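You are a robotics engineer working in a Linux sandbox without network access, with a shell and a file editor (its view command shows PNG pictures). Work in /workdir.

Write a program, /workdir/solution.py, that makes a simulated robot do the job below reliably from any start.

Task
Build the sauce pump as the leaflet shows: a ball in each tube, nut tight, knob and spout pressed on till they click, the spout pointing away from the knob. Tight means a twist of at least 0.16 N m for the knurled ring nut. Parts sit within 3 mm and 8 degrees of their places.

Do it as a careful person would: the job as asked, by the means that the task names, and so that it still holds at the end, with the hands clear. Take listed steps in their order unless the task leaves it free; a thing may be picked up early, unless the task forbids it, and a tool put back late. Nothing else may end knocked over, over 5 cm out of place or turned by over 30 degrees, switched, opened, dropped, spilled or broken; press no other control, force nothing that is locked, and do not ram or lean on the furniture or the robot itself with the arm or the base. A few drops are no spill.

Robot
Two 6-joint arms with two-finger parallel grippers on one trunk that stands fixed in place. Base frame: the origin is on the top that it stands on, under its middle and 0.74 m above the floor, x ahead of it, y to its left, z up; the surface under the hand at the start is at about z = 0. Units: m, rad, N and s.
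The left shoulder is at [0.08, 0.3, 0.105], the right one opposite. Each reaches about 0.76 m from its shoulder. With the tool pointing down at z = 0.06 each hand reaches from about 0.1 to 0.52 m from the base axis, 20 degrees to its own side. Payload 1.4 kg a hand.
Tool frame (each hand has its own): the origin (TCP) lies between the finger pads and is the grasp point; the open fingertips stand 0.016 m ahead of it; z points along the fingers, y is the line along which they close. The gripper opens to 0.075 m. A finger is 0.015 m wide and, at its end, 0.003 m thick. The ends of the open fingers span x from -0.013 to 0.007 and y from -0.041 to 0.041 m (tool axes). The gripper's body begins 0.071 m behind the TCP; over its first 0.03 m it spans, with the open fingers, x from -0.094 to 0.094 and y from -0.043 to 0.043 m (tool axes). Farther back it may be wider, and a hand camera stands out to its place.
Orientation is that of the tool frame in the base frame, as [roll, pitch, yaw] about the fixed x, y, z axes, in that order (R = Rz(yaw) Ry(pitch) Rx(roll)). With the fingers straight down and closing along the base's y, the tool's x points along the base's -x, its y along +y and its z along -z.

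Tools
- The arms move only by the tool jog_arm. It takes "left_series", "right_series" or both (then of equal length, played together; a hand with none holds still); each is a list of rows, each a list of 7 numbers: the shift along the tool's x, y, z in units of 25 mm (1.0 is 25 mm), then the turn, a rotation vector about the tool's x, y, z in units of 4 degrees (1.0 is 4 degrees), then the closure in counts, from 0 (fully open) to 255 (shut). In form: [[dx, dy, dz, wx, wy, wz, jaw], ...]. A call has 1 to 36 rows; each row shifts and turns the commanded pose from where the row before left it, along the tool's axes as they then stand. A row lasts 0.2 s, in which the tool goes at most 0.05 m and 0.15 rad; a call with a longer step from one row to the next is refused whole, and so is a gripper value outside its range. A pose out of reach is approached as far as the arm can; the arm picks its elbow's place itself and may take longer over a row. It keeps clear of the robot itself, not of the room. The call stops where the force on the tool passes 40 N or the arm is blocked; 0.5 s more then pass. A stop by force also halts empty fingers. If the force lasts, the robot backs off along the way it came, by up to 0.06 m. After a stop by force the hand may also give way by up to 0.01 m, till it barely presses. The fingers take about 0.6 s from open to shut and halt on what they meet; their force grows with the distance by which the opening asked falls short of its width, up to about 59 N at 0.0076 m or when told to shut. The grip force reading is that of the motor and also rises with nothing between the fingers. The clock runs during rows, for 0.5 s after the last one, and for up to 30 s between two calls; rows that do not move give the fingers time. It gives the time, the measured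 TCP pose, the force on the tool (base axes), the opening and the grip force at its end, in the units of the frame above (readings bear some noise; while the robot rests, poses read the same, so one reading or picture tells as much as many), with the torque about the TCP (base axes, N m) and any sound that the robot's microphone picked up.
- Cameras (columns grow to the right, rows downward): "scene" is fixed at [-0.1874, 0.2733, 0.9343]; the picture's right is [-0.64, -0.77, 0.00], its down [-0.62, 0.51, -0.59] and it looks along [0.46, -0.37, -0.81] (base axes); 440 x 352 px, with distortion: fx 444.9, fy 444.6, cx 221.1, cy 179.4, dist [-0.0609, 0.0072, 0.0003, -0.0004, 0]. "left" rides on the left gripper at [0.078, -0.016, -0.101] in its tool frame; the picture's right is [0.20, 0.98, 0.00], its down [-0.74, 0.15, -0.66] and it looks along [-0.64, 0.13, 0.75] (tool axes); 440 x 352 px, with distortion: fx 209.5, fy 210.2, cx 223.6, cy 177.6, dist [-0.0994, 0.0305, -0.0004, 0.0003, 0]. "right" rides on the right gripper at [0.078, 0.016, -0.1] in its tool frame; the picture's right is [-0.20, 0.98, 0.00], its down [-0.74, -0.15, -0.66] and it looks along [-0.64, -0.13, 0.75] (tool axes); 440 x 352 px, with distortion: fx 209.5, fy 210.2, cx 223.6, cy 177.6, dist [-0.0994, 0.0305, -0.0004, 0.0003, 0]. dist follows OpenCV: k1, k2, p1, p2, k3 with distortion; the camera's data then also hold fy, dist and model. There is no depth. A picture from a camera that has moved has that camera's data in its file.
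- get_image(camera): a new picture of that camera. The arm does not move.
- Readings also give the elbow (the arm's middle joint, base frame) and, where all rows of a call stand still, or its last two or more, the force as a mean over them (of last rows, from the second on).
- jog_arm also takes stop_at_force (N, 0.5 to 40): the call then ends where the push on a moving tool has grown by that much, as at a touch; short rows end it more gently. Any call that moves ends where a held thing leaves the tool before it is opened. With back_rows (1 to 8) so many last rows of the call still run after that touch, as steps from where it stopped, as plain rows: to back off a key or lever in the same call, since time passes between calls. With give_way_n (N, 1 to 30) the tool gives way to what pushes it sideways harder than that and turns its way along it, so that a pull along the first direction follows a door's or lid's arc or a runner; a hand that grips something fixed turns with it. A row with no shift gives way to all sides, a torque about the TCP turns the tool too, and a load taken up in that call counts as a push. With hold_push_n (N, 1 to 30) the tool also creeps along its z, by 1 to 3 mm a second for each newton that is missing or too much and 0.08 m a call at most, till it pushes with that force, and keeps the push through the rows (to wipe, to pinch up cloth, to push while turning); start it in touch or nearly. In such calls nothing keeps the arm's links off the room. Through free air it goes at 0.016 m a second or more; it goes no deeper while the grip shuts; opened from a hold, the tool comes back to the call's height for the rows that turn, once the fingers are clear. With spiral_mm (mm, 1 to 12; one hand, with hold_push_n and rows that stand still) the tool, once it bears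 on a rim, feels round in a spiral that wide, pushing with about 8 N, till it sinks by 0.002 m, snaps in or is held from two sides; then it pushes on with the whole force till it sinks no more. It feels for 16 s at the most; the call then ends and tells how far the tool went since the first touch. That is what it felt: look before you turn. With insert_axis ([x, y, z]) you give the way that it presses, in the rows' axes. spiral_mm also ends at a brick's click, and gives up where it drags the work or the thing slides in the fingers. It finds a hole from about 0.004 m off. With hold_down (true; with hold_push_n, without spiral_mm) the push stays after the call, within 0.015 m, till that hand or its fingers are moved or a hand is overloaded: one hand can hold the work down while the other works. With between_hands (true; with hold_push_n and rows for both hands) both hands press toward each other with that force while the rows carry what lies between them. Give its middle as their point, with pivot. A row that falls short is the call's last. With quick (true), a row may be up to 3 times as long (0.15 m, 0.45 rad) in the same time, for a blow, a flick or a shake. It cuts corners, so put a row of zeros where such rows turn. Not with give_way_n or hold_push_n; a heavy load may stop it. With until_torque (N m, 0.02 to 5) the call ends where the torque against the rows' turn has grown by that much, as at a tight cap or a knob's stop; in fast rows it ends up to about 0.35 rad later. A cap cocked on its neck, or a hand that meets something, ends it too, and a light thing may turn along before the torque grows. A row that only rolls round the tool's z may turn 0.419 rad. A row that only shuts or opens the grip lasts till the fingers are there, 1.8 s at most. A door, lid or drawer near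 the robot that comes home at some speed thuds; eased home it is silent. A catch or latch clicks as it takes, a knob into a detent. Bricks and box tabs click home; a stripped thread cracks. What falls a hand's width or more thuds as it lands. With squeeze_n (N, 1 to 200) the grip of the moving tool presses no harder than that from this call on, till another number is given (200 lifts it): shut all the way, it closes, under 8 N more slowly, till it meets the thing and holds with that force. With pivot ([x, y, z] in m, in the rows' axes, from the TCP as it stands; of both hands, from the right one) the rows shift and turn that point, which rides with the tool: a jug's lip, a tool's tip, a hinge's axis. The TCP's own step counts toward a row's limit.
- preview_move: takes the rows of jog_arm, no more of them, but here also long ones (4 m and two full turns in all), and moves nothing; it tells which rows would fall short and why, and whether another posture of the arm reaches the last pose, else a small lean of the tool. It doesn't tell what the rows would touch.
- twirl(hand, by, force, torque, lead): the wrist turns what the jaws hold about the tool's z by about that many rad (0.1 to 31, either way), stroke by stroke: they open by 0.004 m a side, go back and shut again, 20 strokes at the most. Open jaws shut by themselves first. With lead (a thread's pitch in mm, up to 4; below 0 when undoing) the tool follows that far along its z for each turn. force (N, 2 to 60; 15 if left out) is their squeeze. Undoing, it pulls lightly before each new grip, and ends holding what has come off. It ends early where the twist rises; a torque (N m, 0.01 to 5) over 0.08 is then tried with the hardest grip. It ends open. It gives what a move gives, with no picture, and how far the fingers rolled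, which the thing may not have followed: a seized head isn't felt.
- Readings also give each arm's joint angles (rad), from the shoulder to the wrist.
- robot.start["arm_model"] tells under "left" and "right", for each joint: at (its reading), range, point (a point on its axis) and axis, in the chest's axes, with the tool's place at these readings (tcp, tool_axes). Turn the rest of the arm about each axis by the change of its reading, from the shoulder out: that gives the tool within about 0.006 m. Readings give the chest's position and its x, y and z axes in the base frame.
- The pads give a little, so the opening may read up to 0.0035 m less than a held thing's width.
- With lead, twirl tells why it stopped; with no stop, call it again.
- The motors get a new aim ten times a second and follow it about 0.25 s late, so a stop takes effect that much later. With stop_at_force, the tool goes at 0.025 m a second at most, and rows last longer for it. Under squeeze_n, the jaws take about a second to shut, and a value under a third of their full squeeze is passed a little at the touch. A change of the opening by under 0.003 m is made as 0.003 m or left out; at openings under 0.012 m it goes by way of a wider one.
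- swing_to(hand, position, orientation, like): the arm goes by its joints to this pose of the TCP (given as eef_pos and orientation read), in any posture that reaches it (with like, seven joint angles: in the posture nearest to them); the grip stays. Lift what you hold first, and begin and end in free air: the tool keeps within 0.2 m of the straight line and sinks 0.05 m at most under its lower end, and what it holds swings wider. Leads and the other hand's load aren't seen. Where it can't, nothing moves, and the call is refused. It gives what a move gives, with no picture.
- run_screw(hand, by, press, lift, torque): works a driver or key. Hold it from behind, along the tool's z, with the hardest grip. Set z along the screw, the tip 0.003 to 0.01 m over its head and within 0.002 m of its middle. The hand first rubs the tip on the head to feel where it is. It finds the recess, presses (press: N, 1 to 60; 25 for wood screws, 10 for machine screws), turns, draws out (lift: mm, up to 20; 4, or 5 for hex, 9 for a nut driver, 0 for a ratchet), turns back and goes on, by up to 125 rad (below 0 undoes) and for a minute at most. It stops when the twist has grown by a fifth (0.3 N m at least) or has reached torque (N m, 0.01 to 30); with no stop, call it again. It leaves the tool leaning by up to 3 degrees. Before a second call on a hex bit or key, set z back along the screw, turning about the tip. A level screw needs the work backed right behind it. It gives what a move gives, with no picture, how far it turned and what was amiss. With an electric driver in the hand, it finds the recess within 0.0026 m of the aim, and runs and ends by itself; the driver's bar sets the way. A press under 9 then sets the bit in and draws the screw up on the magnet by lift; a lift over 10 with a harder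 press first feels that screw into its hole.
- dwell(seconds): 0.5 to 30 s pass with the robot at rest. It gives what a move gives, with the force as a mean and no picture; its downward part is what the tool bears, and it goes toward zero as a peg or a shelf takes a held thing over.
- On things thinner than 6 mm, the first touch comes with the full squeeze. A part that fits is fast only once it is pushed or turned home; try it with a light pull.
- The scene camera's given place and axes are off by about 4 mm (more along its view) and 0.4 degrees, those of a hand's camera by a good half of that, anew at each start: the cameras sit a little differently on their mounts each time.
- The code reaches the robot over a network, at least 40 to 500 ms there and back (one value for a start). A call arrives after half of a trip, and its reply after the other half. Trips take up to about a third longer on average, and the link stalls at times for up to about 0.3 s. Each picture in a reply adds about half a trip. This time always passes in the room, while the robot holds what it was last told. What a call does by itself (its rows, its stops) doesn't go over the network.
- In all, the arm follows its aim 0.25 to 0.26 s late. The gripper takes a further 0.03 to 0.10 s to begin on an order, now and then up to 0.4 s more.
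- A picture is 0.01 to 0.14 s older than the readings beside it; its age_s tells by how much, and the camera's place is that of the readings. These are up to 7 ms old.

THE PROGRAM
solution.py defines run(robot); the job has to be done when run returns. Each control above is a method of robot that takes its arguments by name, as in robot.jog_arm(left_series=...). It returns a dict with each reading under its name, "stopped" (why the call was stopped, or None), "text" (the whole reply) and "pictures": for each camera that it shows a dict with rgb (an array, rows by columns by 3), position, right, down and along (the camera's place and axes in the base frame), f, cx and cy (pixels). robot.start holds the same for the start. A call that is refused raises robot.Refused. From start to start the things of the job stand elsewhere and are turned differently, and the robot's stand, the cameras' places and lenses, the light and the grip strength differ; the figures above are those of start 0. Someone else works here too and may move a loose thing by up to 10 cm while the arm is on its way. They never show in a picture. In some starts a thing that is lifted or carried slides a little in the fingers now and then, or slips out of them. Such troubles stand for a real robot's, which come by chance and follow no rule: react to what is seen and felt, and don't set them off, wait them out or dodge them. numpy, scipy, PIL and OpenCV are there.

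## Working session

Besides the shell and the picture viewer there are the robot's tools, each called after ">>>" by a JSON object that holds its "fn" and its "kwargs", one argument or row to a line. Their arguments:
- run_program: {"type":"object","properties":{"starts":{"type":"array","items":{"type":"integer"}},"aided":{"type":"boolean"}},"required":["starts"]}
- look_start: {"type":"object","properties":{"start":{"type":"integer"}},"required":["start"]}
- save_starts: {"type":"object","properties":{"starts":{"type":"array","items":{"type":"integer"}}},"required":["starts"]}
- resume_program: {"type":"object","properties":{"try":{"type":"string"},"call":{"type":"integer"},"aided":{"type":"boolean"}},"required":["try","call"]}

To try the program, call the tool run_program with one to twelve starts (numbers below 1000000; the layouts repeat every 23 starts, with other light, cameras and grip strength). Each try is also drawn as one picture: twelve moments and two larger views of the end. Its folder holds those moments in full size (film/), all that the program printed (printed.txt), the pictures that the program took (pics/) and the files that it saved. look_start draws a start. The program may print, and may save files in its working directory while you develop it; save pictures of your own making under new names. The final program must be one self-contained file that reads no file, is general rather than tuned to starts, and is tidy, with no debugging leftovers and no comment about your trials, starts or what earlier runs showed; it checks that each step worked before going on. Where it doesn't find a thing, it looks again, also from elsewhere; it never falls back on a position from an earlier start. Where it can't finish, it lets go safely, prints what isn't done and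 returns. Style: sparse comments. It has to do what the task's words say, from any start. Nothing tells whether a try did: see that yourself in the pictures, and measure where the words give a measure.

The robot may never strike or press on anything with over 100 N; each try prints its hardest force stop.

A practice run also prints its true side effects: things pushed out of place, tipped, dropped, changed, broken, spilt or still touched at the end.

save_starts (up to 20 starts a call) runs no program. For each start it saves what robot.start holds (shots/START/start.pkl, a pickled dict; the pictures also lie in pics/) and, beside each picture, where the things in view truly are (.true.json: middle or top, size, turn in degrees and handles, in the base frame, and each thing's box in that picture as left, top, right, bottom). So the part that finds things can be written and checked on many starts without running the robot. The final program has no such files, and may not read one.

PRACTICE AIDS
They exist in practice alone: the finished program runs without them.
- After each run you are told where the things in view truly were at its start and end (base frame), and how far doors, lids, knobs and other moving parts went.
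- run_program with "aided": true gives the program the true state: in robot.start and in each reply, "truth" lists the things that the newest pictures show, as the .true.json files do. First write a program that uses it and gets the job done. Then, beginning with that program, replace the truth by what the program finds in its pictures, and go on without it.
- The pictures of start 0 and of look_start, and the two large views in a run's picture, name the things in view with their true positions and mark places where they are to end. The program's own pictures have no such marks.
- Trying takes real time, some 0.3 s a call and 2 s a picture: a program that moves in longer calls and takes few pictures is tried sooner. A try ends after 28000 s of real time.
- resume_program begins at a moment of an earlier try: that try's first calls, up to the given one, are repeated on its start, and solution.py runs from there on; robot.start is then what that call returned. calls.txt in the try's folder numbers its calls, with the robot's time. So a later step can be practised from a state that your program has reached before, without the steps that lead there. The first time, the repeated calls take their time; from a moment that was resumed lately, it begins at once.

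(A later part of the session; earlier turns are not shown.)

>>> {"fn": "run_program", "kwargs": {
  "starts": [300,301,302,303,304,305,306,307,308,309,310,311]
}}

```text
start 300: the program ran to its end; ended at 1555 s after 726 calls; force stops 0; side effects: none; picture: runs/037_start300/film.png
truly, at the start (base frame, m): sauce crock middle [0.19, -0.102, 0.055], turned 50.0 degrees; pump body middle [0.305, 0.081, 0.065], turned -131.0 degrees; valve ball middle [0.349, -0.37, 0.017], turned 20.0 degrees; pump spring middle [0.224, -0.308, 0.025], turned 148.0 degrees; plunger middle [0.311, -0.005, 0.058], turned -42.0 degrees; pump lid middle [0.276, 0.254, 0.009], turned -22.0 degrees; portion collar middle [0.557, -0.436, 0.007], turned 0.0 degrees; portion collar middle [0.478, -0.4, 0.007], turned -137.0 degrees; knurled ring nut middle [0.101, -0.012, 0.012], turned 134.0 degrees; pump knob middle [0.524, -0.301, 0.016], turned -75.0 degrees; pump spout middle [0.524, -0.566, 0.013], turned -133.0 degrees; parts board middle [0.364, -0.368, 0.014], turned -77.0 degrees
truly, at the end (base frame, m): sauce crock middle [0.19, -0.102, 0.055], turned 50.0 degrees; pump body middle [0.191, -0.102, 0.073], turned -129.0 degrees; plunger middle [0.21, -0.078, 0.148], turned -48.0 degrees; pump lid middle [0.192, -0.101, 0.119], turned -129.0 degrees; portion collar middle [0.211, -0.078, 0.166], turned 68.0 degrees; portion collar middle [0.21, -0.078, 0.153], turned -67.0 degrees; knurled ring nut middle [0.21, -0.078, 0.134], turned -152.0 degrees; pump knob middle [0.21, -0.078, 0.209], turned -27.0 degrees; pump spout middle [0.149, -0.153, 0.158], turned -129.0 degrees; parts board middle [0.364, -0.368, 0.014], turned -77.0 degrees
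The pump is built.

start 301: the program ran to its end; ended at 1655 s after 758 calls; force stops 0; side effects: none; picture: runs/037_start301/film.png
truly, at the start (base frame, m): sauce crock middle [0.491, 0.14, 0.055], turned -137.0 degrees; pump body middle [0.688, 0.406, 0.065], turned -103.0 degrees; valve ball middle [0.346, 0.283, 0.007], turned 72.0 degrees; pump spring middle [0.158, 0.259, 0.025], turned -152.0 degrees; plunger middle [0.639, 0.244, 0.058], turned 164.0 degrees; pump lid middle [0.824, 0.197, 0.009], turned 120.0 degrees; portion collar middle [0.325, -0.044, 0.007], turned -8.0 degrees; portion collar middle [0.375, 0.214, 0.007], turned 76.0 degrees; knurled ring nut middle [0.486, 0.305, 0.012], turned -125.0 degrees; pump knob middle [0.368, 0.011, 0.016], turned -135.0 degrees; pump spout middle [0.245, 0.311, 0.013], turned -150.0 degrees; parts board middle [0.217, 0.067, 0.014], turned -158.0 degrees; leaflet middle [0.543, -0.142, 0.133], turned -165.0 degrees
truly, at the end (base frame, m): sauce crock middle [0.491, 0.14, 0.055], turned -137.0 degrees; pump body middle [0.489, 0.139, 0.073], turned -139.0 degrees; plunger middle [0.513, 0.159, 0.148], turned 154.0 degrees; pump lid middle [0.491, 0.14, 0.119], turned -139.0 degrees; portion collar middle [0.513, 0.159, 0.166], turned 27.0 degrees; portion collar middle [0.513, 0.159, 0.153], turned 18.0 degrees; knurled ring nut middle [0.513, 0.159, 0.134], turned -117.0 degrees; pump knob middle [0.513, 0.159, 0.209], turned 158.0 degrees; pump spout middle [0.44, 0.095, 0.158], turned -139.0 degrees; leaflet middle [0.543, -0.142, 0.133], turned -165.0 degrees; parts board middle [0.217, 0.067, 0.014], turned -158.0 degrees
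The pump is built.

start 302: the program ran to its end; ended at 1177 s after 636 calls; force stops 0; side effects: none; picture: runs/037_start302/film.png
truly, at the start (base frame, m): sauce crock middle [0.32, -0.086, 0.055], turned -69.0 degrees; pump body middle [0.187, 0.0, 0.065], turned -154.0 degrees; valve ball middle [0.382, -0.311, 0.017], turned -142.0 degrees; plunger middle [0.365, 0.1, 0.058], turned -94.0 degrees; pump lid middle [0.387, 0.268, 0.009], turned -149.0 degrees; portion collar middle [0.467, -0.436, 0.017], turned -119.0 degrees; portion collar middle [0.463, -0.201, 0.007], turned -155.0 degrees; knurled ring nut middle [0.238, 0.136, 0.012], turned 45.0 degrees; pump knob middle [0.527, -0.237, 0.016], turned -50.0 degrees; pump spout middle [0.296, -0.361, 0.025], turned 159.0 degrees; parts board middle [0.393, -0.361, 0.014], turned -78.0 degrees; leaflet middle [0.637, -0.023, 0.133], turned -75.0 degrees
truly, at the end (base frame, m): sauce crock middle [0.32, -0.086, 0.055], turned -69.0 degrees; pump body middle [0.32, -0.085, 0.073], turned 109.0 degrees; plunger middle [0.329, -0.114, 0.148], turned -120.0 degrees; pump lid middle [0.32, -0.085, 0.119], turned 111.0 degrees; portion collar middle [0.329, -0.114, 0.166], turned -13.0 degrees; portion collar middle [0.329, -0.114, 0.153], turned -132.0 degrees; knurled ring nut middle [0.33, -0.114, 0.134], turned 10.0 degrees; pump knob middle [0.329, -0.114, 0.209], turned -23.0 degrees; pump spout middle [0.298, -0.022, 0.158], turned 109.0 degrees; parts board middle [0.393, -0.361, 0.014], turned -78.0 degrees
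The pump is built.

start 303: the program ran to its end; ended at 1396 s after 715 calls; force stops 0; side effects: none; picture: runs/037_start303/film.png
truly, at the start (base frame, m): sauce crock middle [0.338, -0.092, 0.055], turned -93.0 degrees; pump body middle [0.242, 0.153, 0.065], turned 47.0 degrees; valve ball middle [0.257, -0.288, 0.007], turned 154.0 degrees; pump spring middle [0.234, -0.198, 0.025], turned 24.0 degrees; plunger middle [0.372, 0.101, 0.058], turned -39.0 degrees; pump lid middle [0.367, 0.275, 0.009], turned 66.0 degrees; portion collar middle [0.212, -0.317, 0.007], turned -89.0 degrees; portion collar middle [0.333, -0.257, 0.007], turned -65.0 degrees; knurled ring nut middle [0.285, 0.037, 0.012], turned 42.0 degrees; pump knob middle [0.494, -0.201, 0.016], turned -84.0 degrees; pump spout middle [0.486, -0.353, 0.015], turned -172.0 degrees; parts board middle [0.435, -0.395, 0.014], turned -84.0 degrees; leaflet middle [0.639, -0.025, 0.133], turned -74.0 degrees
truly, at the end (base frame, m): sauce crock middle [0.339, -0.092, 0.055], turned -95.0 degrees; pump body middle [0.338, -0.091, 0.073], turned 85.0 degrees; plunger middle [0.335, -0.122, 0.148], turned -75.0 degrees; pump lid middle [0.338, -0.093, 0.119], turned 85.0 degrees; portion collar middle [0.335, -0.122, 0.166], turned 39.0 degrees; portion collar middle [0.335, -0.122, 0.153], turned -30.0 degrees; knurled ring nut middle [0.335, -0.122, 0.134], turned 28.0 degrees; pump knob middle [0.335, -0.122, 0.209], turned -81.0 degrees; pump spout middle [0.344, -0.026, 0.158], turned 85.0 degrees; parts board middle [0.435, -0.395, 0.014], turned -84.0 degrees
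The pump is built.

start 304: the program ran to its end; ended at 2112 s after 906 calls; force stops 0; side effects: none; picture: runs/037_start304/film.png
truly, at the start (base frame, m): sauce crock middle [0.354, -0.182, 0.055], turned -60.0 degrees; pump body middle [0.248, -0.062, 0.065], turned 158.0 degrees; valve ball middle [0.591, -0.389, 0.007], turned 95.0 degrees; valve ball middle [0.325, -0.5, 0.007], turned 72.0 degrees; pump spring middle [0.187, -0.192, 0.025], turned -61.0 degrees; plunger middle [0.321, 0.018, 0.058], turned -72.0 degrees; pump lid middle [0.413, 0.22, 0.009], turned -171.0 degrees; portion collar middle [0.584, -0.51, 0.007], turned 66.0 degrees; portion collar middle [0.292, -0.325, 0.007], turned 13.0 degrees; knurled ring nut middle [0.247, 0.181, 0.012], turned -52.0 degrees; pump knob middle [0.528, -0.307, 0.016], turned -62.0 degrees; pump spout middle [0.402, -0.625, 0.013], turned -87.0 degrees; parts board middle [0.435, -0.455, 0.014], turned -85.0 degrees
truly, at the end (base frame, m): sauce crock middle [0.354, -0.182, 0.055], turned -60.0 degrees; pump body middle [0.354, -0.183, 0.073], turned 118.0 degrees; plunger middle [0.369, -0.21, 0.148], turned -109.0 degrees; pump lid middle [0.356, -0.184, 0.119], turned 119.0 degrees; portion collar middle [0.369, -0.21, 0.166], turned 114.0 degrees; portion collar middle [0.369, -0.21, 0.153], turned 71.0 degrees; knurled ring nut middle [0.369, -0.21, 0.134], turned -110.0 degrees; pump knob middle [0.369, -0.21, 0.209], turned -60.0 degrees; pump spout middle [0.323, -0.125, 0.158], turned 119.0 degrees; parts board middle [0.436, -0.448, 0.014], turned -85.0 degrees
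The pump is built.

start 305: the program ran to its end; ended at 1207 s after 619 calls; force stops 0; side effects: none; picture: runs/037_start305/film.png
truly, at the start (base frame, m): sauce crock middle [0.141, -0.14, 0.055], turned -28.0 degrees; pump body middle [0.213, -0.024, 0.065], turned -10.0 degrees; pump spring middle [0.537, -0.35, 0.025], turned 178.0 degrees; plunger middle [0.337, 0.028, 0.058], turned -61.0 degrees; pump lid middle [0.405, 0.231, 0.009], turned -61.0 degrees; portion collar middle [0.373, -0.289, 0.007], turned -7.0 degrees; knurled ring nut middle [0.142, 0.075, 0.012], turned -138.0 degrees; pump knob middle [0.334, -0.183, 0.016], turned 39.0 degrees; pump spout middle [0.353, -0.448, 0.016], turned -64.0 degrees; parts board middle [0.458, -0.448, 0.014], turned -67.0 degrees; leaflet middle [0.627, -0.126, 0.133], turned -74.0 degrees
truly, at the end (base frame, m): sauce crock middle [0.141, -0.14, 0.055], turned -28.0 degrees; plunger middle [0.116, -0.125, 0.148], turned -41.0 degrees; pump lid middle [0.143, -0.141, 0.119], turned -29.0 degrees; portion collar middle [0.116, -0.125, 0.153], turned 81.0 degrees; portion collar middle [0.116, -0.125, 0.166], turned 50.0 degrees; knurled ring nut middle [0.116, -0.126, 0.134], turned -126.0 degrees; pump knob middle [0.116, -0.125, 0.209], turned 75.0 degrees; pump spout middle [0.2, -0.174, 0.158], turned -30.0 degrees; parts board middle [0.458, -0.448, 0.014], turned -67.0 degrees
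The pump is built.

start 306: the program ran to its end; ended at 2256 s after 930 calls; force stops 0; side effects: none; picture: runs/037_start306/film.png
truly, at the start (base frame, m): sauce crock middle [0.305, -0.122, 0.055], turned -137.0 degrees; pump body middle [0.187, 0.049, 0.065], turned -167.0 degrees; valve ball middle [0.418, -0.252, 0.007], turned -105.0 degrees; pump spring middle [0.357, -0.5, 0.035], turned 177.0 degrees; plunger middle [0.276, 0.119, 0.058], turned -106.0 degrees; pump lid middle [0.405, 0.232, 0.009], turned -70.0 degrees; portion collar middle [0.168, -0.147, 0.007], turned -99.0 degrees; portion collar middle [0.406, -0.475, 0.012], turned 43.0 degrees; knurled ring nut middle [0.135, 0.129, 0.012], turned 134.0 degrees; pump knob middle [0.46, -0.177, 0.016], turned -92.0 degrees; pump spout middle [0.231, -0.324, 0.013], turned -16.0 degrees; parts board middle [0.342, -0.378, 0.014], turned -98.0 degrees; leaflet middle [0.637, -0.023, 0.133], turned -75.0 degrees
truly, at the end (base frame, m): sauce crock middle [0.305, -0.123, 0.055], turned -136.0 degrees; pump body middle [0.303, -0.123, 0.073], turned -136.0 degrees; plunger middle [0.325, -0.102, 0.148], turned -116.0 degrees; pump lid middle [0.303, -0.123, 0.119], turned -135.0 degrees; portion collar middle [0.325, -0.102, 0.166], turned -58.0 degrees; portion collar middle [0.325, -0.102, 0.153], turned 118.0 degrees; knurled ring nut middle [0.325, -0.102, 0.134], turned 94.0 degrees; pump knob middle [0.325, -0.102, 0.209], turned -102.0 degrees; pump spout middle [0.255, -0.169, 0.158], turned -137.0 degrees; parts board middle [0.342, -0.379, 0.014], turned -98.0 degrees
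The pump is built.

start 307: the program ran to its end; ended at 1478 s after 757 calls; force stops 0; side effects: none; picture: runs/037_start307/film.png
truly, at the start (base frame, m): sauce crock middle [0.359, -0.099, 0.055], turned -75.0 degrees; pump body middle [0.098, 0.045, 0.065], turned 148.0 degrees; valve ball middle [0.37, -0.479, 0.007], turned 117.0 degrees; pump spring middle [0.31, -0.323, 0.035], turned -93.0 degrees; plunger middle [0.323, 0.118, 0.058], turned -52.0 degrees; pump lid middle [0.354, 0.324, 0.009], turned 27.0 degrees; portion collar middle [0.349, -0.393, 0.017], turned -78.0 degrees; portion collar middle [0.524, -0.355, 0.007], turned 9.0 degrees; knurled ring nut middle [0.298, 0.04, 0.012], turned -151.0 degrees; pump knob middle [0.481, -0.192, 0.016], turned -50.0 degrees; pump spout middle [0.249, -0.309, 0.018], turned -120.0 degrees; parts board middle [0.322, -0.319, 0.014], turned -53.0 degrees; leaflet middle [0.637, -0.023, 0.133], turned -75.0 degrees
truly, at the end (base frame, m): sauce crock middle [0.359, -0.099, 0.055], turned -75.0 degrees; pump body middle [0.359, -0.098, 0.073], turned 104.0 degrees; plunger middle [0.366, -0.129, 0.148], turned -87.0 degrees; pump lid middle [0.359, -0.099, 0.119], turned 105.0 degrees; portion collar middle [0.366, -0.129, 0.166], turned -11.0 degrees; portion collar middle [0.366, -0.128, 0.153], turned 55.0 degrees; knurled ring nut middle [0.366, -0.128, 0.134], turned -147.0 degrees; pump knob middle [0.366, -0.129, 0.209], turned -70.0 degrees; pump spout middle [0.342, -0.035, 0.158], turned 105.0 degrees; parts board middle [0.323, -0.316, 0.014], turned -54.0 degrees
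The pump is built.

start 308: the program ran to its end; ended at 1894 s after 903 calls; force stops 0; side effects: none; picture: runs/037_start308/film.png
truly, at the start (base frame, m): sauce crock middle [0.23, -0.119, 0.055], turned 179.0 degrees; pump body middle [0.212, 0.102, 0.065], turned -42.0 degrees; valve ball middle [0.331, -0.209, 0.007], turned 50.0 degrees; valve ball middle [0.401, -0.096, 0.007], turned -127.0 degrees; pump spring middle [0.528, -0.407, 0.035], turned 147.0 degrees; plunger middle [0.324, 0.109, 0.058], turned -70.0 degrees; pump lid middle [0.357, 0.253, 0.009], turned -158.0 degrees; portion collar middle [0.382, -0.165, 0.007], turned 112.0 degrees; portion collar middle [0.289, -0.476, 0.007], turned 70.0 degrees; knurled ring nut middle [0.149, 0.007, 0.012], turned -75.0 degrees; pump knob middle [0.498, -0.201, 0.016], turned -57.0 degrees; pump spout middle [0.454, -0.305, 0.03], turned -15.0 degrees; parts board middle [0.437, -0.359, 0.014], turned -68.0 degrees; leaflet middle [0.637, -0.023, 0.133], turned -75.0 degrees
truly, at the end (base frame, m): sauce crock middle [0.23, -0.121, 0.055], turned 176.0 degrees; pump body middle [0.228, -0.121, 0.073], turned -6.0 degrees; plunger middle [0.198, -0.118, 0.148], turned -129.0 degrees; pump lid middle [0.226, -0.121, 0.119], turned -5.0 degrees; portion collar middle [0.198, -0.118, 0.166], turned 121.0 degrees; portion collar middle [0.198, -0.118, 0.153], turned 143.0 degrees; knurled ring nut middle [0.198, -0.118, 0.134], turned -165.0 degrees; pump knob middle [0.198, -0.118, 0.209], turned -20.0 degrees; pump spout middle [0.294, -0.128, 0.158], turned -7.0 degrees; parts board middle [0.437, -0.359, 0.014], turned -68.0 degrees
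The pump is built.

start 309: the program ran to its end; ended at 1178 s after 634 calls; force stops 0; side effects: none; picture: runs/037_start309/film.png
truly, at the start (base frame, m): sauce crock middle [0.358, -0.096, 0.055], turned -60.0 degrees; pump body middle [0.175, 0.101, 0.065], turned -126.0 degrees; valve ball middle [0.369, -0.492, 0.007], turned 60.0 degrees; pump spring middle [0.179, -0.043, 0.025], turned 122.0 degrees; plunger middle [0.366, 0.131, 0.058], turned -51.0 degrees; pump lid middle [0.305, 0.263, 0.009], turned -139.0 degrees; portion collar middle [0.352, -0.366, 0.013], turned -157.0 degrees; portion collar middle [0.222, -0.254, 0.007], turned 101.0 degrees; knurled ring nut middle [0.184, -0.143, 0.012], turned 126.0 degrees; pump knob middle [0.484, -0.195, 0.016], turned -49.0 degrees; pump spout middle [0.385, -0.404, 0.025], turned -166.0 degrees; parts board middle [0.429, -0.355, 0.014], turned -75.0 degrees; leaflet middle [0.637, -0.023, 0.133], turned -75.0 degrees
truly, at the end (base frame, m): sauce crock middle [0.358, -0.097, 0.055], turned -60.0 degrees; pump body middle [0.358, -0.096, 0.073], turned 121.0 degrees; plunger middle [0.374, -0.122, 0.148], turned -81.0 degrees; pump lid middle [0.359, -0.098, 0.119], turned 120.0 degrees; portion collar middle [0.374, -0.122, 0.166], turned -53.0 degrees; portion collar middle [0.374, -0.122, 0.153], turned 37.0 degrees; knurled ring nut middle [0.374, -0.122, 0.134], turned 65.0 degrees; pump knob middle [0.374, -0.122, 0.209], turned -45.0 degrees; pump spout middle [0.325, -0.039, 0.158], turned 120.0 degrees; parts board middle [0.429, -0.355, 0.014], turned -75.0 degrees
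The pump is built.

start 310: the program ran to its end; ended at 2512 s after 1228 calls; force stops 0; side effects: none; picture: runs/037_start310/film.png
truly, at the start (base frame, m): sauce crock middle [0.306, -0.118, 0.055], turned 134.0 degrees; pump body middle [0.135, -0.007, 0.065], turned -31.0 degrees; valve ball middle [0.199, -0.123, 0.007], turned 164.0 degrees; valve ball middle [0.454, -0.286, 0.017], turned -130.0 degrees; pump spring middle [0.372, -0.503, 0.025], turned -125.0 degrees; plunger middle [0.295, 0.098, 0.058], turned -52.0 degrees; pump lid middle [0.297, 0.295, 0.009], turned -152.0 degrees; portion collar middle [0.595, -0.306, 0.007], turned 127.0 degrees; knurled ring nut middle [0.204, 0.098, 0.012], turned 25.0 degrees; pump knob middle [0.294, -0.281, 0.016], turned 62.0 degrees; pump spout middle [0.213, -0.366, 0.013], turned -177.0 degrees; parts board middle [0.492, -0.383, 0.014], turned -57.0 degrees; leaflet middle [0.637, -0.03, 0.133], turned -73.0 degrees
truly, at the end (base frame, m): sauce crock middle [0.306, -0.118, 0.055], turned 134.0 degrees; plunger middle [0.285, -0.096, 0.148], turned -65.0 degrees; pump lid middle [0.305, -0.116, 0.119], turned -48.0 degrees; portion collar middle [0.285, -0.096, 0.166], turned 168.0 degrees; portion collar middle [0.285, -0.096, 0.153], turned -46.0 degrees; knurled ring nut middle [0.285, -0.096, 0.134], turned 9.0 degrees; pump knob middle [0.285, -0.096, 0.209], turned 103.0 degrees; pump spout middle [0.352, -0.166, 0.158], turned -48.0 degrees; parts board middle [0.491, -0.384, 0.014], turned -57.0 degrees
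The pump is built.

start 311: the program ran to its end; ended at 1644 s after 797 calls; force stops 0; side effects: none; picture: runs/037_start311/film.png
truly, at the start (base frame, m): sauce crock middle [0.359, -0.17, 0.055], turned -75.0 degrees; pump body middle [0.29, -0.027, 0.065], turned 29.0 degrees; valve ball middle [0.467, -0.26, 0.007], turned 58.0 degrees; pump spring middle [0.189, -0.147, 0.025], turned -80.0 degrees; plunger middle [0.409, 0.046, 0.058], turned -53.0 degrees; pump lid middle [0.372, 0.235, 0.009], turned -3.0 degrees; portion collar middle [0.234, -0.222, 0.007], turned 6.0 degrees; portion collar middle [0.239, -0.292, 0.007], turned 153.0 degrees; knurled ring nut middle [0.221, 0.044, 0.012], turned -32.0 degrees; pump knob middle [0.524, -0.301, 0.016], turned -75.0 degrees; parts board middle [0.429, -0.425, 0.014], turned -75.0 degrees; leaflet middle [0.637, -0.093, 0.133], turned -75.0 degrees
truly, at the end (base frame, m): sauce crock middle [0.419, -0.168, 0.055], turned -76.0 degrees; pump body middle [0.419, -0.17, 0.073], turned -75.0 degrees; pump lid middle [0.42, -0.169, 0.119], turned -76.0 degrees; portion collar middle [0.411, -0.14, 0.153], turned 59.0 degrees; portion collar middle [0.411, -0.14, 0.166], turned 111.0 degrees; knurled ring nut middle [0.411, -0.14, 0.134], turned -70.0 degrees; pump knob middle [0.411, -0.14, 0.209], turned -63.0 degrees; pump spout middle [0.436, -0.233, 0.158], turned -76.0 degrees; parts board middle [0.429, -0.425, 0.014], turned -75.0 degrees
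The pump is built.
```

```bash
cd /workdir; ls runs/037_start311; ls runs/037_start311/pics | wc -l; ls runs/037_start311/pics | head -8; for s in 304 306 308 310 311; do ls runs/037_start$s/pics/*.png | wc -l; done; head -5 runs/037_start311/calls.txt
```

```text
calls.txt
film
film.png
pics
printed.txt
solution.py
430
000_left.json
000_left.png
000_right.json
000_right.png
000_scene.json
000_scene.png
003_left.json
003_left.png
263
220
201
338
215
1 0.8 s swing_to
2 4.2 s jog_arm
3 4.3 s get_image
4 6.3 s jog_arm
5 6.5 s get_image
```

View /workdir/runs/037_start311/film.png

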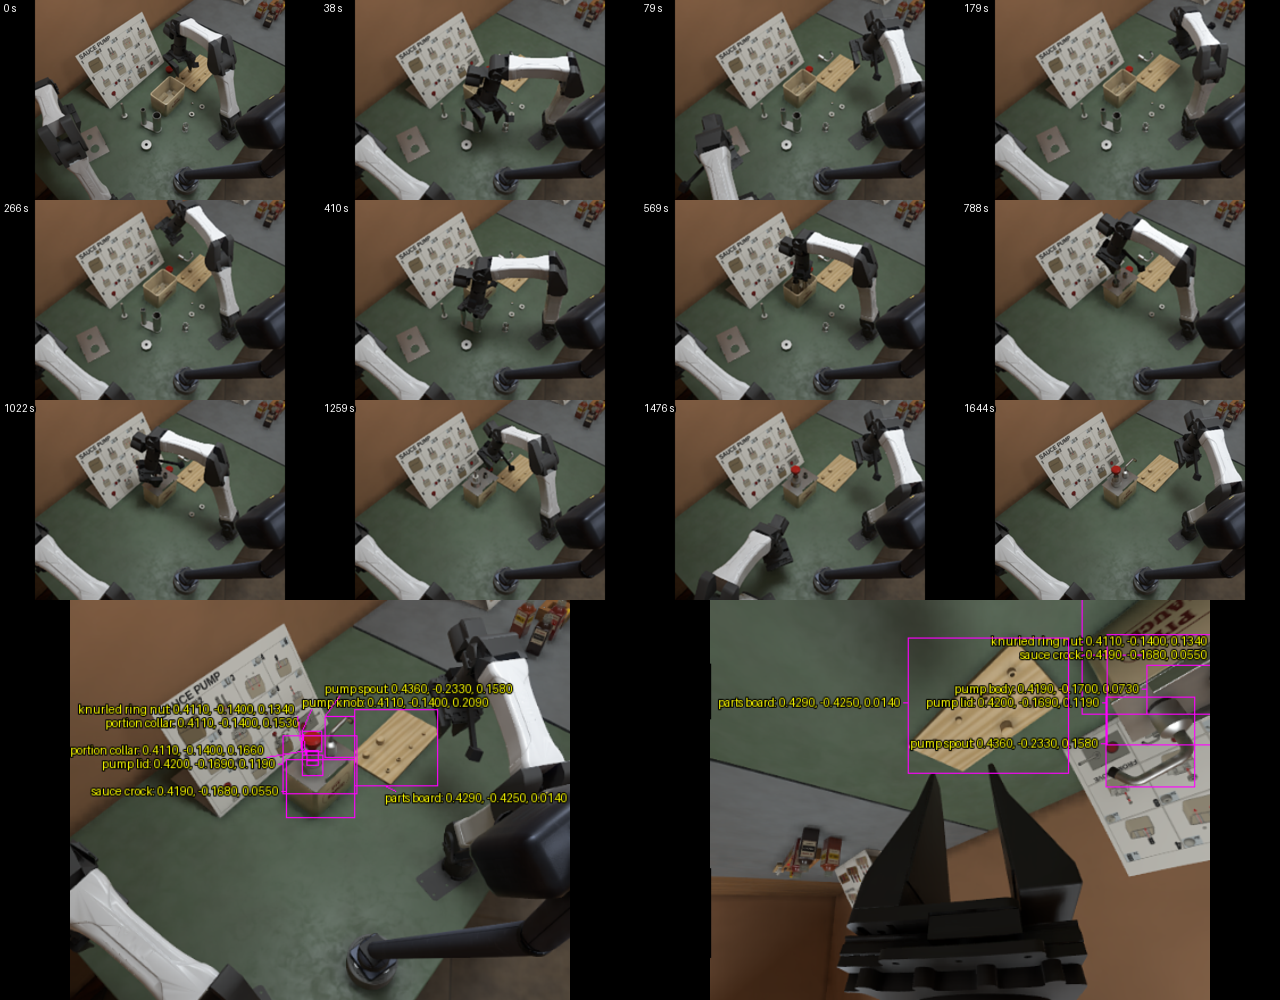

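```bash
cd /workdir && cmp solution.py dev/cand_037.py && echo same && wc solution.py && ls runs | tail -15 && ls runs/037_start311 && cat runs/037_start311/printed.txt | tail -20 && ls runs/037_start311/pics | wc -l
```

```text
same
  2608  16747 134651 solution.py
035_start251
035_start252
036_start1
037_start300
037_start301
037_start302
037_start303
037_start304
037_start305
037_start306
037_start307
037_start308
037_start309
037_start310
037_start311
calls.txt
film
film.png
pics
printed.txt
solution.py
The pump is built.
430
```

>>> {"fn": "run_program", "kwargs": {
  "starts": [312,313,314,315,316,317,318,319,320,321,322]
}}

```text
start 312: the program ran to its end; ended at 1308 s after 505 calls; force stops 0; side effects: none; picture: runs/038_start312/film.png
truly, at the start (base frame, m): sauce crock middle [0.259, -0.068, 0.055], turned 48.0 degrees; pump body middle [0.246, 0.116, 0.065], turned -135.0 degrees; valve ball middle [0.246, -0.431, 0.007], turned 173.0 degrees; valve ball middle [0.481, -0.466, 0.017], turned 49.0 degrees; pump spring middle [0.165, -0.326, 0.025], turned 124.0 degrees; plunger middle [0.335, 0.052, 0.058], turned -67.0 degrees; pump lid middle [0.321, 0.278, 0.009], turned 111.0 degrees; portion collar middle [0.278, -0.392, 0.013], turned -119.0 degrees; portion collar middle [0.332, -0.513, 0.007], turned -47.0 degrees; knurled ring nut middle [0.12, 0.073, 0.012], turned 26.0 degrees; pump knob middle [0.254, -0.263, 0.016], turned -108.0 degrees; pump spout middle [0.381, -0.2, 0.013], turned -41.0 degrees; parts board middle [0.392, -0.4, 0.014], turned -46.0 degrees; leaflet middle [0.637, -0.023, 0.133], turned -75.0 degrees
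truly, at the end (base frame, m): sauce crock middle [0.259, -0.067, 0.055], turned 48.0 degrees; pump body middle [0.26, -0.071, 0.074], turned -130.0 degrees; pump spring middle [0.165, -0.326, 0.025], turned 124.0 degrees; plunger middle [0.335, 0.052, 0.058], turned -67.0 degrees; pump lid middle [0.321, 0.278, 0.009], turned 111.0 degrees; portion collar middle [0.278, -0.393, 0.012], turned -121.0 degrees; portion collar middle [0.332, -0.513, 0.007], turned -47.0 degrees; pump knob middle [0.254, -0.263, 0.016], turned -108.0 degrees; pump spout middle [0.252, -0.044, 0.127], turned -89.0 degrees; parts board middle [0.392, -0.399, 0.014], turned -46.0 degrees
Stopped: the spout is not to be found. Not done: ball in the small tube, spring, plunger, lid, nut on, nut tight, first collar, second collar, knob on, knob clicked, spout on, spout turned and clicked.

start 313: the program ran to its end; ended at 1141 s after 593 calls; force stops 0; side effects: none; picture: runs/038_start313/film.png
truly, at the start (base frame, m): sauce crock middle [0.3, -0.13, 0.055], turned 136.0 degrees; pump body middle [0.121, 0.064, 0.065], turned -148.0 degrees; valve ball middle [0.413, -0.488, 0.017], turned 72.0 degrees; pump spring middle [0.607, -0.316, 0.025], turned 67.0 degrees; plunger middle [0.305, 0.064, 0.058], turned -39.0 degrees; pump lid middle [0.397, 0.304, 0.009], turned -32.0 degrees; portion collar middle [0.372, -0.529, 0.007], turned 117.0 degrees; portion collar middle [0.173, -0.171, 0.007], turned -41.0 degrees; knurled ring nut middle [0.163, -0.028, 0.012], turned 32.0 degrees; pump knob middle [0.524, -0.23, 0.016], turned -75.0 degrees; pump spout middle [0.322, -0.39, 0.013], turned -9.0 degrees; parts board middle [0.429, -0.355, 0.014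], turned -75.0 degrees; leaflet middle [0.637, -0.023, 0.133], turned -75.0 degrees
truly, at the end (base frame, m): sauce crock middle [0.3, -0.13, 0.055], turned 136.0 degrees; plunger middle [0.321, -0.152, 0.148], turned -71.0 degrees; pump lid middle [0.301, -0.131, 0.119], turned 136.0 degrees; portion collar middle [0.321, -0.152, 0.166], turned 171.0 degrees; portion collar middle [0.321, -0.152, 0.153], turned -133.0 degrees; knurled ring nut middle [0.321, -0.152, 0.134], turned 3.0 degrees; pump knob middle [0.321, -0.152, 0.209], turned -52.0 degrees; pump spout middle [0.254, -0.082, 0.158], turned 135.0 degrees; parts board middle [0.429, -0.355, 0.014], turned -75.0 degrees
The pump is built.

start 314: the program ran to its end; ended at 1561 s after 708 calls; force stops 0; side effects: none; picture: runs/038_start314/film.png
truly, at the start (base frame, m): sauce crock middle [0.177, -0.086, 0.055], turned 47.0 degrees; pump body middle [0.147, 0.106, 0.065], turned -45.0 degrees; valve ball middle [0.356, -0.196, 0.007], turned 119.0 degrees; valve ball middle [0.526, -0.507, 0.007], turned -104.0 degrees; pump spring middle [0.429, -0.273, 0.035], turned 10.0 degrees; plunger middle [0.331, 0.073, 0.058], turned -57.0 degrees; pump lid middle [0.444, 0.325, 0.009], turned 12.0 degrees; portion collar middle [0.576, -0.31, 0.007], turned 70.0 degrees; portion collar middle [0.248, -0.427, 0.007], turned 167.0 degrees; knurled ring nut middle [0.245, 0.061, 0.012], turned -109.0 degrees; pump knob middle [0.524, -0.23, 0.016], turned -75.0 degrees; pump spout middle [0.364, -0.105, 0.011], turned -52.0 degrees; parts board middle [0.471, -0.388, 0.014], turned -65.0 degrees; leaflet middle [0.637, -0.023, 0.133], turned -75.0 degrees
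truly, at the end (base frame, m): sauce crock middle [0.177, -0.086, 0.055], turned 46.0 degrees; plunger middle [0.198, -0.065, 0.148], turned -37.0 degrees; pump lid middle [0.177, -0.086, 0.119], turned -135.0 degrees; portion collar middle [0.198, -0.065, 0.166], turned 134.0 degrees; portion collar middle [0.198, -0.065, 0.153], turned 165.0 degrees; knurled ring nut middle [0.198, -0.065, 0.134], turned -174.0 degrees; pump knob middle [0.198, -0.065, 0.209], turned -18.0 degrees; pump spout middle [0.129, -0.133, 0.158], turned -135.0 degrees; parts board middle [0.471, -0.388, 0.014], turned -65.0 degrees
The pump is built.

start 315: the program ran to its end; ended at 1970 s after 796 calls; force stops 0; side effects: none; picture: runs/038_start315/film.png
truly, at the start (base frame, m): sauce crock middle [0.18, -0.136, 0.055], turned -93.0 degrees; pump body middle [0.261, 0.0, 0.065], turned -68.0 degrees; valve ball middle [0.395, -0.156, 0.007], turned -17.0 degrees; valve ball middle [0.396, -0.392, 0.017], turned -165.0 degrees; pump spring middle [0.227, -0.397, 0.025], turned 118.0 degrees; plunger middle [0.357, 0.025, 0.058], turned -86.0 degrees; pump lid middle [0.383, 0.189, 0.009], turned 32.0 degrees; portion collar middle [0.365, -0.608, 0.012], turned -59.0 degrees; portion collar middle [0.538, -0.354, 0.007], turned 106.0 degrees; knurled ring nut middle [0.21, 0.127, 0.012], turned 69.0 degrees; pump knob middle [0.314, -0.207, 0.016], turned 76.0 degrees; pump spout middle [0.478, -0.457, 0.015], turned -88.0 degrees; parts board middle [0.411, -0.464, 0.014], turned -71.0 degrees; leaflet middle [0.637, -0.093, 0.133], turned -75.0 degrees
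truly, at the end (base frame, m): sauce crock middle [0.18, -0.136, 0.055], turned -93.0 degrees; plunger middle [0.178, -0.165, 0.148], turned -89.0 degrees; pump lid middle [0.179, -0.134, 0.119], turned 86.0 degrees; portion collar middle [0.525, -0.382, 0.007], turned -56.0 degrees; portion collar middle [0.178, -0.165, 0.153], turned 175.0 degrees; knurled ring nut middle [0.178, -0.165, 0.134], turned 48.0 degrees; pump knob middle [0.178, -0.165, 0.209], turned 103.0 degrees; pump spout middle [0.185, -0.068, 0.158], turned 86.0 degrees; parts board middle [0.411, -0.464, 0.014], turned -71.0 degrees
The pump is built.

start 316: the program ran to its end; ended at 1273 s after 672 calls; force stops 0; side effects: none; picture: runs/038_start316/film.png
truly, at the start (base frame, m): sauce crock middle [0.296, -0.088, 0.055], turned 58.0 degrees; pump body middle [0.181, 0.007, 0.065], turned 16.0 degrees; valve ball middle [0.31, -0.455, 0.007], turned 111.0 degrees; valve ball middle [0.455, -0.508, 0.007], turned 137.0 degrees; pump spring middle [0.412, -0.116, 0.025], turned -132.0 degrees; plunger middle [0.337, 0.086, 0.058], turned -91.0 degrees; pump lid middle [0.365, 0.277, 0.009], turned 127.0 degrees; portion collar middle [0.319, -0.358, 0.017], turned -153.0 degrees; portion collar middle [0.367, -0.244, 0.017], turned 77.0 degrees; knurled ring nut middle [0.097, 0.12, 0.012], turned 145.0 degrees; pump knob middle [0.534, -0.249, 0.016], turned -57.0 degrees; pump spout middle [0.38, -0.213, 0.011], turned -162.0 degrees; parts board middle [0.403, -0.364, 0.014], turned -58.0 degrees; leaflet middle [0.637, -0.023, 0.133], turned -75.0 degrees
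truly, at the end (base frame, m): sauce crock middle [0.296, -0.088, 0.055], turned 57.0 degrees; plunger middle [0.28, -0.112, 0.148], turned -116.0 degrees; pump lid middle [0.298, -0.087, 0.119], turned 57.0 degrees; portion collar middle [0.28, -0.112, 0.153], turned -6.0 degrees; portion collar middle [0.28, -0.112, 0.166], turned 135.0 degrees; knurled ring nut middle [0.28, -0.112, 0.134], turned 77.0 degrees; pump knob middle [0.28, -0.112, 0.209], turned -23.0 degrees; pump spout middle [0.334, -0.032, 0.158], turned 57.0 degrees; parts board middle [0.403, -0.364, 0.014], turned -58.0 degrees
The pump is built.

start 317: the program ran to its end; ended at 1246 s after 627 calls; force stops 0; side effects: none; picture: runs/038_start317/film.png
truly, at the start (base frame, m): sauce crock middle [0.248, -0.154, 0.055], turned -137.0 degrees; pump body middle [0.211, -0.011, 0.065], turned -116.0 degrees; valve ball middle [0.346, -0.168, 0.007], turned 14.0 degrees; pump spring middle [0.44, -0.24, 0.025], turned -101.0 degrees; plunger middle [0.302, -0.052, 0.058], turned -78.0 degrees; pump lid middle [0.403, 0.164, 0.009], turned 173.0 degrees; portion collar middle [0.558, -0.344, 0.007], turned -61.0 degrees; portion collar middle [0.403, -0.282, 0.007], turned -1.0 degrees; knurled ring nut middle [0.19, 0.096, 0.012], turned 146.0 degrees; pump knob middle [0.499, -0.32, 0.016], turned -71.0 degrees; pump spout middle [0.48, -0.448, 0.02], turned 177.0 degrees; parts board middle [0.392, -0.45, 0.014], turned -53.0 degrees; leaflet middle [0.637, -0.093, 0.133], turned -75.0 degrees
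truly, at the end (base frame, m): sauce crock middle [0.248, -0.154, 0.055], turned -137.0 degrees; plunger middle [0.27, -0.135, 0.148], turned -74.0 degrees; pump lid middle [0.248, -0.155, 0.119], turned -137.0 degrees; portion collar middle [0.27, -0.135, 0.166], turned -10.0 degrees; portion collar middle [0.27, -0.135, 0.153], turned 44.0 degrees; knurled ring nut middle [0.27, -0.135, 0.134], turned 119.0 degrees; pump knob middle [0.27, -0.135, 0.209], turned -13.0 degrees; pump spout middle [0.199, -0.202, 0.158], turned -137.0 degrees; parts board middle [0.392, -0.45, 0.014], turned -53.0 degrees
The pump is built.

start 318: the program ran to its end; ended at 1240 s after 605 calls; force stops 0; side effects: none; picture: runs/038_start318/film.png
truly, at the start (base frame, m): sauce crock middle [0.172, -0.026, 0.055], turned -58.0 degrees; pump body middle [0.266, -0.183, 0.065], turned -156.0 degrees; valve ball middle [0.471, -0.238, 0.007], turned 16.0 degrees; valve ball middle [0.466, -0.271, 0.017], turned 140.0 degrees; plunger middle [0.314, 0.111, 0.058], turned -91.0 degrees; pump lid middle [0.42, 0.24, 0.009], turned -95.0 degrees; portion collar middle [0.288, -0.358, 0.007], turned -5.0 degrees; portion collar middle [0.502, -0.381, 0.017], turned 143.0 degrees; knurled ring nut middle [0.255, 0.2, 0.012], turned -173.0 degrees; pump knob middle [0.363, -0.239, 0.016], turned -106.0 degrees; pump spout middle [0.514, -0.521, 0.016], turned 45.0 degrees; parts board middle [0.471, -0.391, 0.014], turned -69.0 degrees; leaflet middle [0.637, -0.023, 0.133], turned -75.0 degrees
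truly, at the end (base frame, m): sauce crock middle [0.172, -0.026, 0.055], turned -58.0 degrees; pump body middle [0.172, -0.027, 0.073], turned -58.0 degrees; plunger middle [0.156, -0.001, 0.148], turned -120.0 degrees; pump lid middle [0.172, -0.025, 0.119], turned -57.0 degrees; portion collar middle [0.155, -0.001, 0.153], turned 103.0 degrees; portion collar middle [0.155, -0.001, 0.166], turned -84.0 degrees; knurled ring nut middle [0.156, -0.001, 0.134], turned -147.0 degrees; pump knob middle [0.156, -0.001, 0.209], turned -47.0 degrees; pump spout middle [0.207, -0.083, 0.158], turned -59.0 degrees; parts board middle [0.471, -0.391, 0.014], turned -69.0 degrees
The pump is built.

start 319: the program ran to its end; ended at 1242 s after 665 calls; force stops 0; side effects: none; picture: runs/038_start319/film.png
truly, at the start (base frame, m): sauce crock middle [0.295, -0.054, 0.055], turned 132.0 degrees; pump body middle [0.153, 0.013, 0.065], turned -70.0 degrees; valve ball middle [0.355, -0.381, 0.007], turned 160.0 degrees; valve ball middle [0.518, -0.386, 0.017], turned -19.0 degrees; pump spring middle [0.333, -0.55, 0.025], turned 158.0 degrees; plunger middle [0.303, 0.062, 0.058], turned -53.0 degrees; pump lid middle [0.428, 0.344, 0.009], turned 147.0 degrees; portion collar middle [0.4, -0.146, 0.007], turned 123.0 degrees; portion collar middle [0.29, -0.495, 0.007], turned 129.0 degrees; knurled ring nut middle [0.091, 0.114, 0.012], turned -27.0 degrees; pump knob middle [0.488, -0.212, 0.016], turned 54.0 degrees; pump spout middle [0.22, -0.22, 0.013], turned 65.0 degrees; parts board middle [0.459, -0.391, 0.014], turned -63.0 degrees; leaflet middle [0.637, -0.023, 0.133], turned -75.0 degrees
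truly, at the end (base frame, m): sauce crock middle [0.295, -0.054, 0.055], turned 132.0 degrees; pump lid middle [0.296, -0.055, 0.119], turned -49.0 degrees; knurled ring nut middle [0.277, -0.032, 0.134], turned -69.0 degrees; pump knob middle [0.276, -0.032, 0.209], turned 91.0 degrees; pump spout middle [0.34, -0.104, 0.158], turned -50.0 degrees; parts board middle [0.459, -0.391, 0.014], turned -63.0 degrees
The pump is built.

start 320: the program ran to its end; ended at 1302 s after 668 calls; force stops 0; side effects: none; picture: runs/038_start320/film.png
truly, at the start (base frame, m): sauce crock middle [0.276, -0.091, 0.055], turned -135.0 degrees; pump body middle [0.212, 0.139, 0.065], turned -37.0 degrees; valve ball middle [0.573, -0.282, 0.007], turned -23.0 degrees; valve ball middle [0.367, -0.524, 0.007], turned 88.0 degrees; pump spring middle [0.234, 0.023, 0.025], turned -145.0 degrees; plunger middle [0.287, 0.048, 0.058], turned -53.0 degrees; pump lid middle [0.358, 0.229, 0.009], turned 122.0 degrees; portion collar middle [0.297, -0.344, 0.007], turned 171.0 degrees; portion collar middle [0.401, -0.455, 0.013], turned -18.0 degrees; knurled ring nut middle [0.122, -0.007, 0.012], turned 160.0 degrees; pump knob middle [0.312, -0.245, 0.016], turned -21.0 degrees; pump spout middle [0.398, -0.363, 0.03], turned 151.0 degrees; parts board middle [0.449, -0.375, 0.014], turned -66.0 degrees; leaflet middle [0.637, -0.023, 0.133], turned -75.0 degrees
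truly, at the end (base frame, m): sauce crock middle [0.276, -0.091, 0.055], turned -135.0 degrees; pump body middle [0.276, -0.091, 0.073], turned 43.0 degrees; plunger middle [0.254, -0.112, 0.148], turned -72.0 degrees; pump lid middle [0.276, -0.092, 0.119], turned 44.0 degrees; portion collar middle [0.254, -0.112, 0.153], turned -177.0 degrees; portion collar middle [0.254, -0.112, 0.166], turned 173.0 degrees; knurled ring nut middle [0.253, -0.112, 0.134], turned -154.0 degrees; pump knob middle [0.254, -0.112, 0.209], turned 25.0 degrees; pump spout middle [0.324, -0.046, 0.158], turned 43.0 degrees; parts board middle [0.449, -0.375, 0.014], turned -66.0 degrees
The pump is built.

start 321: the program ran to its end; ended at 1521 s after 777 calls; force stops 0; side effects: none; picture: runs/038_start321/film.png
truly, at the start (base frame, m): sauce crock middle [0.245, -0.175, 0.055], turned -146.0 degrees; pump body middle [0.319, -0.024, 0.065], turned 137.0 degrees; valve ball middle [0.387, -0.442, 0.007], turned 53.0 degrees; valve ball middle [0.18, -0.083, 0.007], turned -44.0 degrees; pump spring middle [0.425, -0.339, 0.035], turned -21.0 degrees; plunger middle [0.325, 0.105, 0.058], turned -75.0 degrees; pump lid middle [0.351, 0.262, 0.009], turned 120.0 degrees; portion collar middle [0.193, -0.475, 0.007], turned -120.0 degrees; portion collar middle [0.552, -0.301, 0.007], turned 38.0 degrees; knurled ring nut middle [0.237, 0.131, 0.012], turned 120.0 degrees; pump knob middle [0.524, -0.23, 0.016], turned -75.0 degrees; pump spout middle [0.403, -0.402, 0.025], turned 147.0 degrees; parts board middle [0.465, -0.378, 0.014], turned -66.0 degrees; leaflet middle [0.637, -0.023, 0.133], turned -75.0 degrees
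truly, at the end (base frame, m): sauce crock middle [0.246, -0.176, 0.055], turned -147.0 degrees; pump body middle [0.247, -0.176, 0.073], turned 30.0 degrees; plunger middle [0.22, -0.191, 0.148], turned -123.0 degrees; pump lid middle [0.245, -0.178, 0.119], turned 32.0 degrees; portion collar middle [0.22, -0.191, 0.166], turned -13.0 degrees; portion collar middle [0.22, -0.192, 0.153], turned 74.0 degrees; knurled ring nut middle [0.22, -0.191, 0.134], turned 88.0 degrees; pump knob middle [0.22, -0.191, 0.209], turned -57.0 degrees; pump spout middle [0.303, -0.141, 0.158], turned 32.0 degrees; parts board middle [0.465, -0.378, 0.014], turned -66.0 degrees
The pump is built.

start 322: the program ran to its end; ended at 1200 s after 580 calls; force stops 0; side effects: none; picture: runs/038_start322/film.png
truly, at the start (base frame, m): sauce crock middle [0.359, -0.099, 0.055], turned -75.0 degrees; pump body middle [0.179, 0.056, 0.065], turned 158.0 degrees; valve ball middle [0.424, -0.326, 0.017], turned -98.0 degrees; valve ball middle [0.368, -0.292, 0.017], turned -168.0 degrees; pump spring middle [0.335, -0.472, 0.013], turned -74.0 degrees; plunger middle [0.364, 0.116, 0.058], turned -99.0 degrees; pump lid middle [0.408, 0.304, 0.009], turned 178.0 degrees; portion collar middle [0.225, -0.038, 0.007], turned -4.0 degrees; portion collar middle [0.24, -0.237, 0.007], turned 46.0 degrees; knurled ring nut middle [0.282, 0.207, 0.012], turned 13.0 degrees; pump knob middle [0.524, -0.23, 0.016], turned -75.0 degrees; pump spout middle [0.367, -0.384, 0.015], turned 114.0 degrees; parts board middle [0.449, -0.4, 0.014], turned -80.0 degrees; leaflet middle [0.637, -0.023, 0.133], turned -75.0 degrees
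truly, at the end (base frame, m): sauce crock middle [0.359, -0.099, 0.055], turned -75.0 degrees; plunger middle [0.366, -0.13, 0.148], turned -122.0 degrees; pump lid middle [0.36, -0.102, 0.119], turned 105.0 degrees; portion collar middle [0.366, -0.13, 0.153], turned -41.0 degrees; portion collar middle [0.366, -0.13, 0.166], turned 155.0 degrees; knurled ring nut middle [0.366, -0.13, 0.134], turned -24.0 degrees; pump knob middle [0.366, -0.13, 0.209], turned -48.0 degrees; pump spout middle [0.343, -0.036, 0.158], turned 105.0 degrees; parts board middle [0.449, -0.4, 0.014], turned -80.0 degrees
The pump is built.
```

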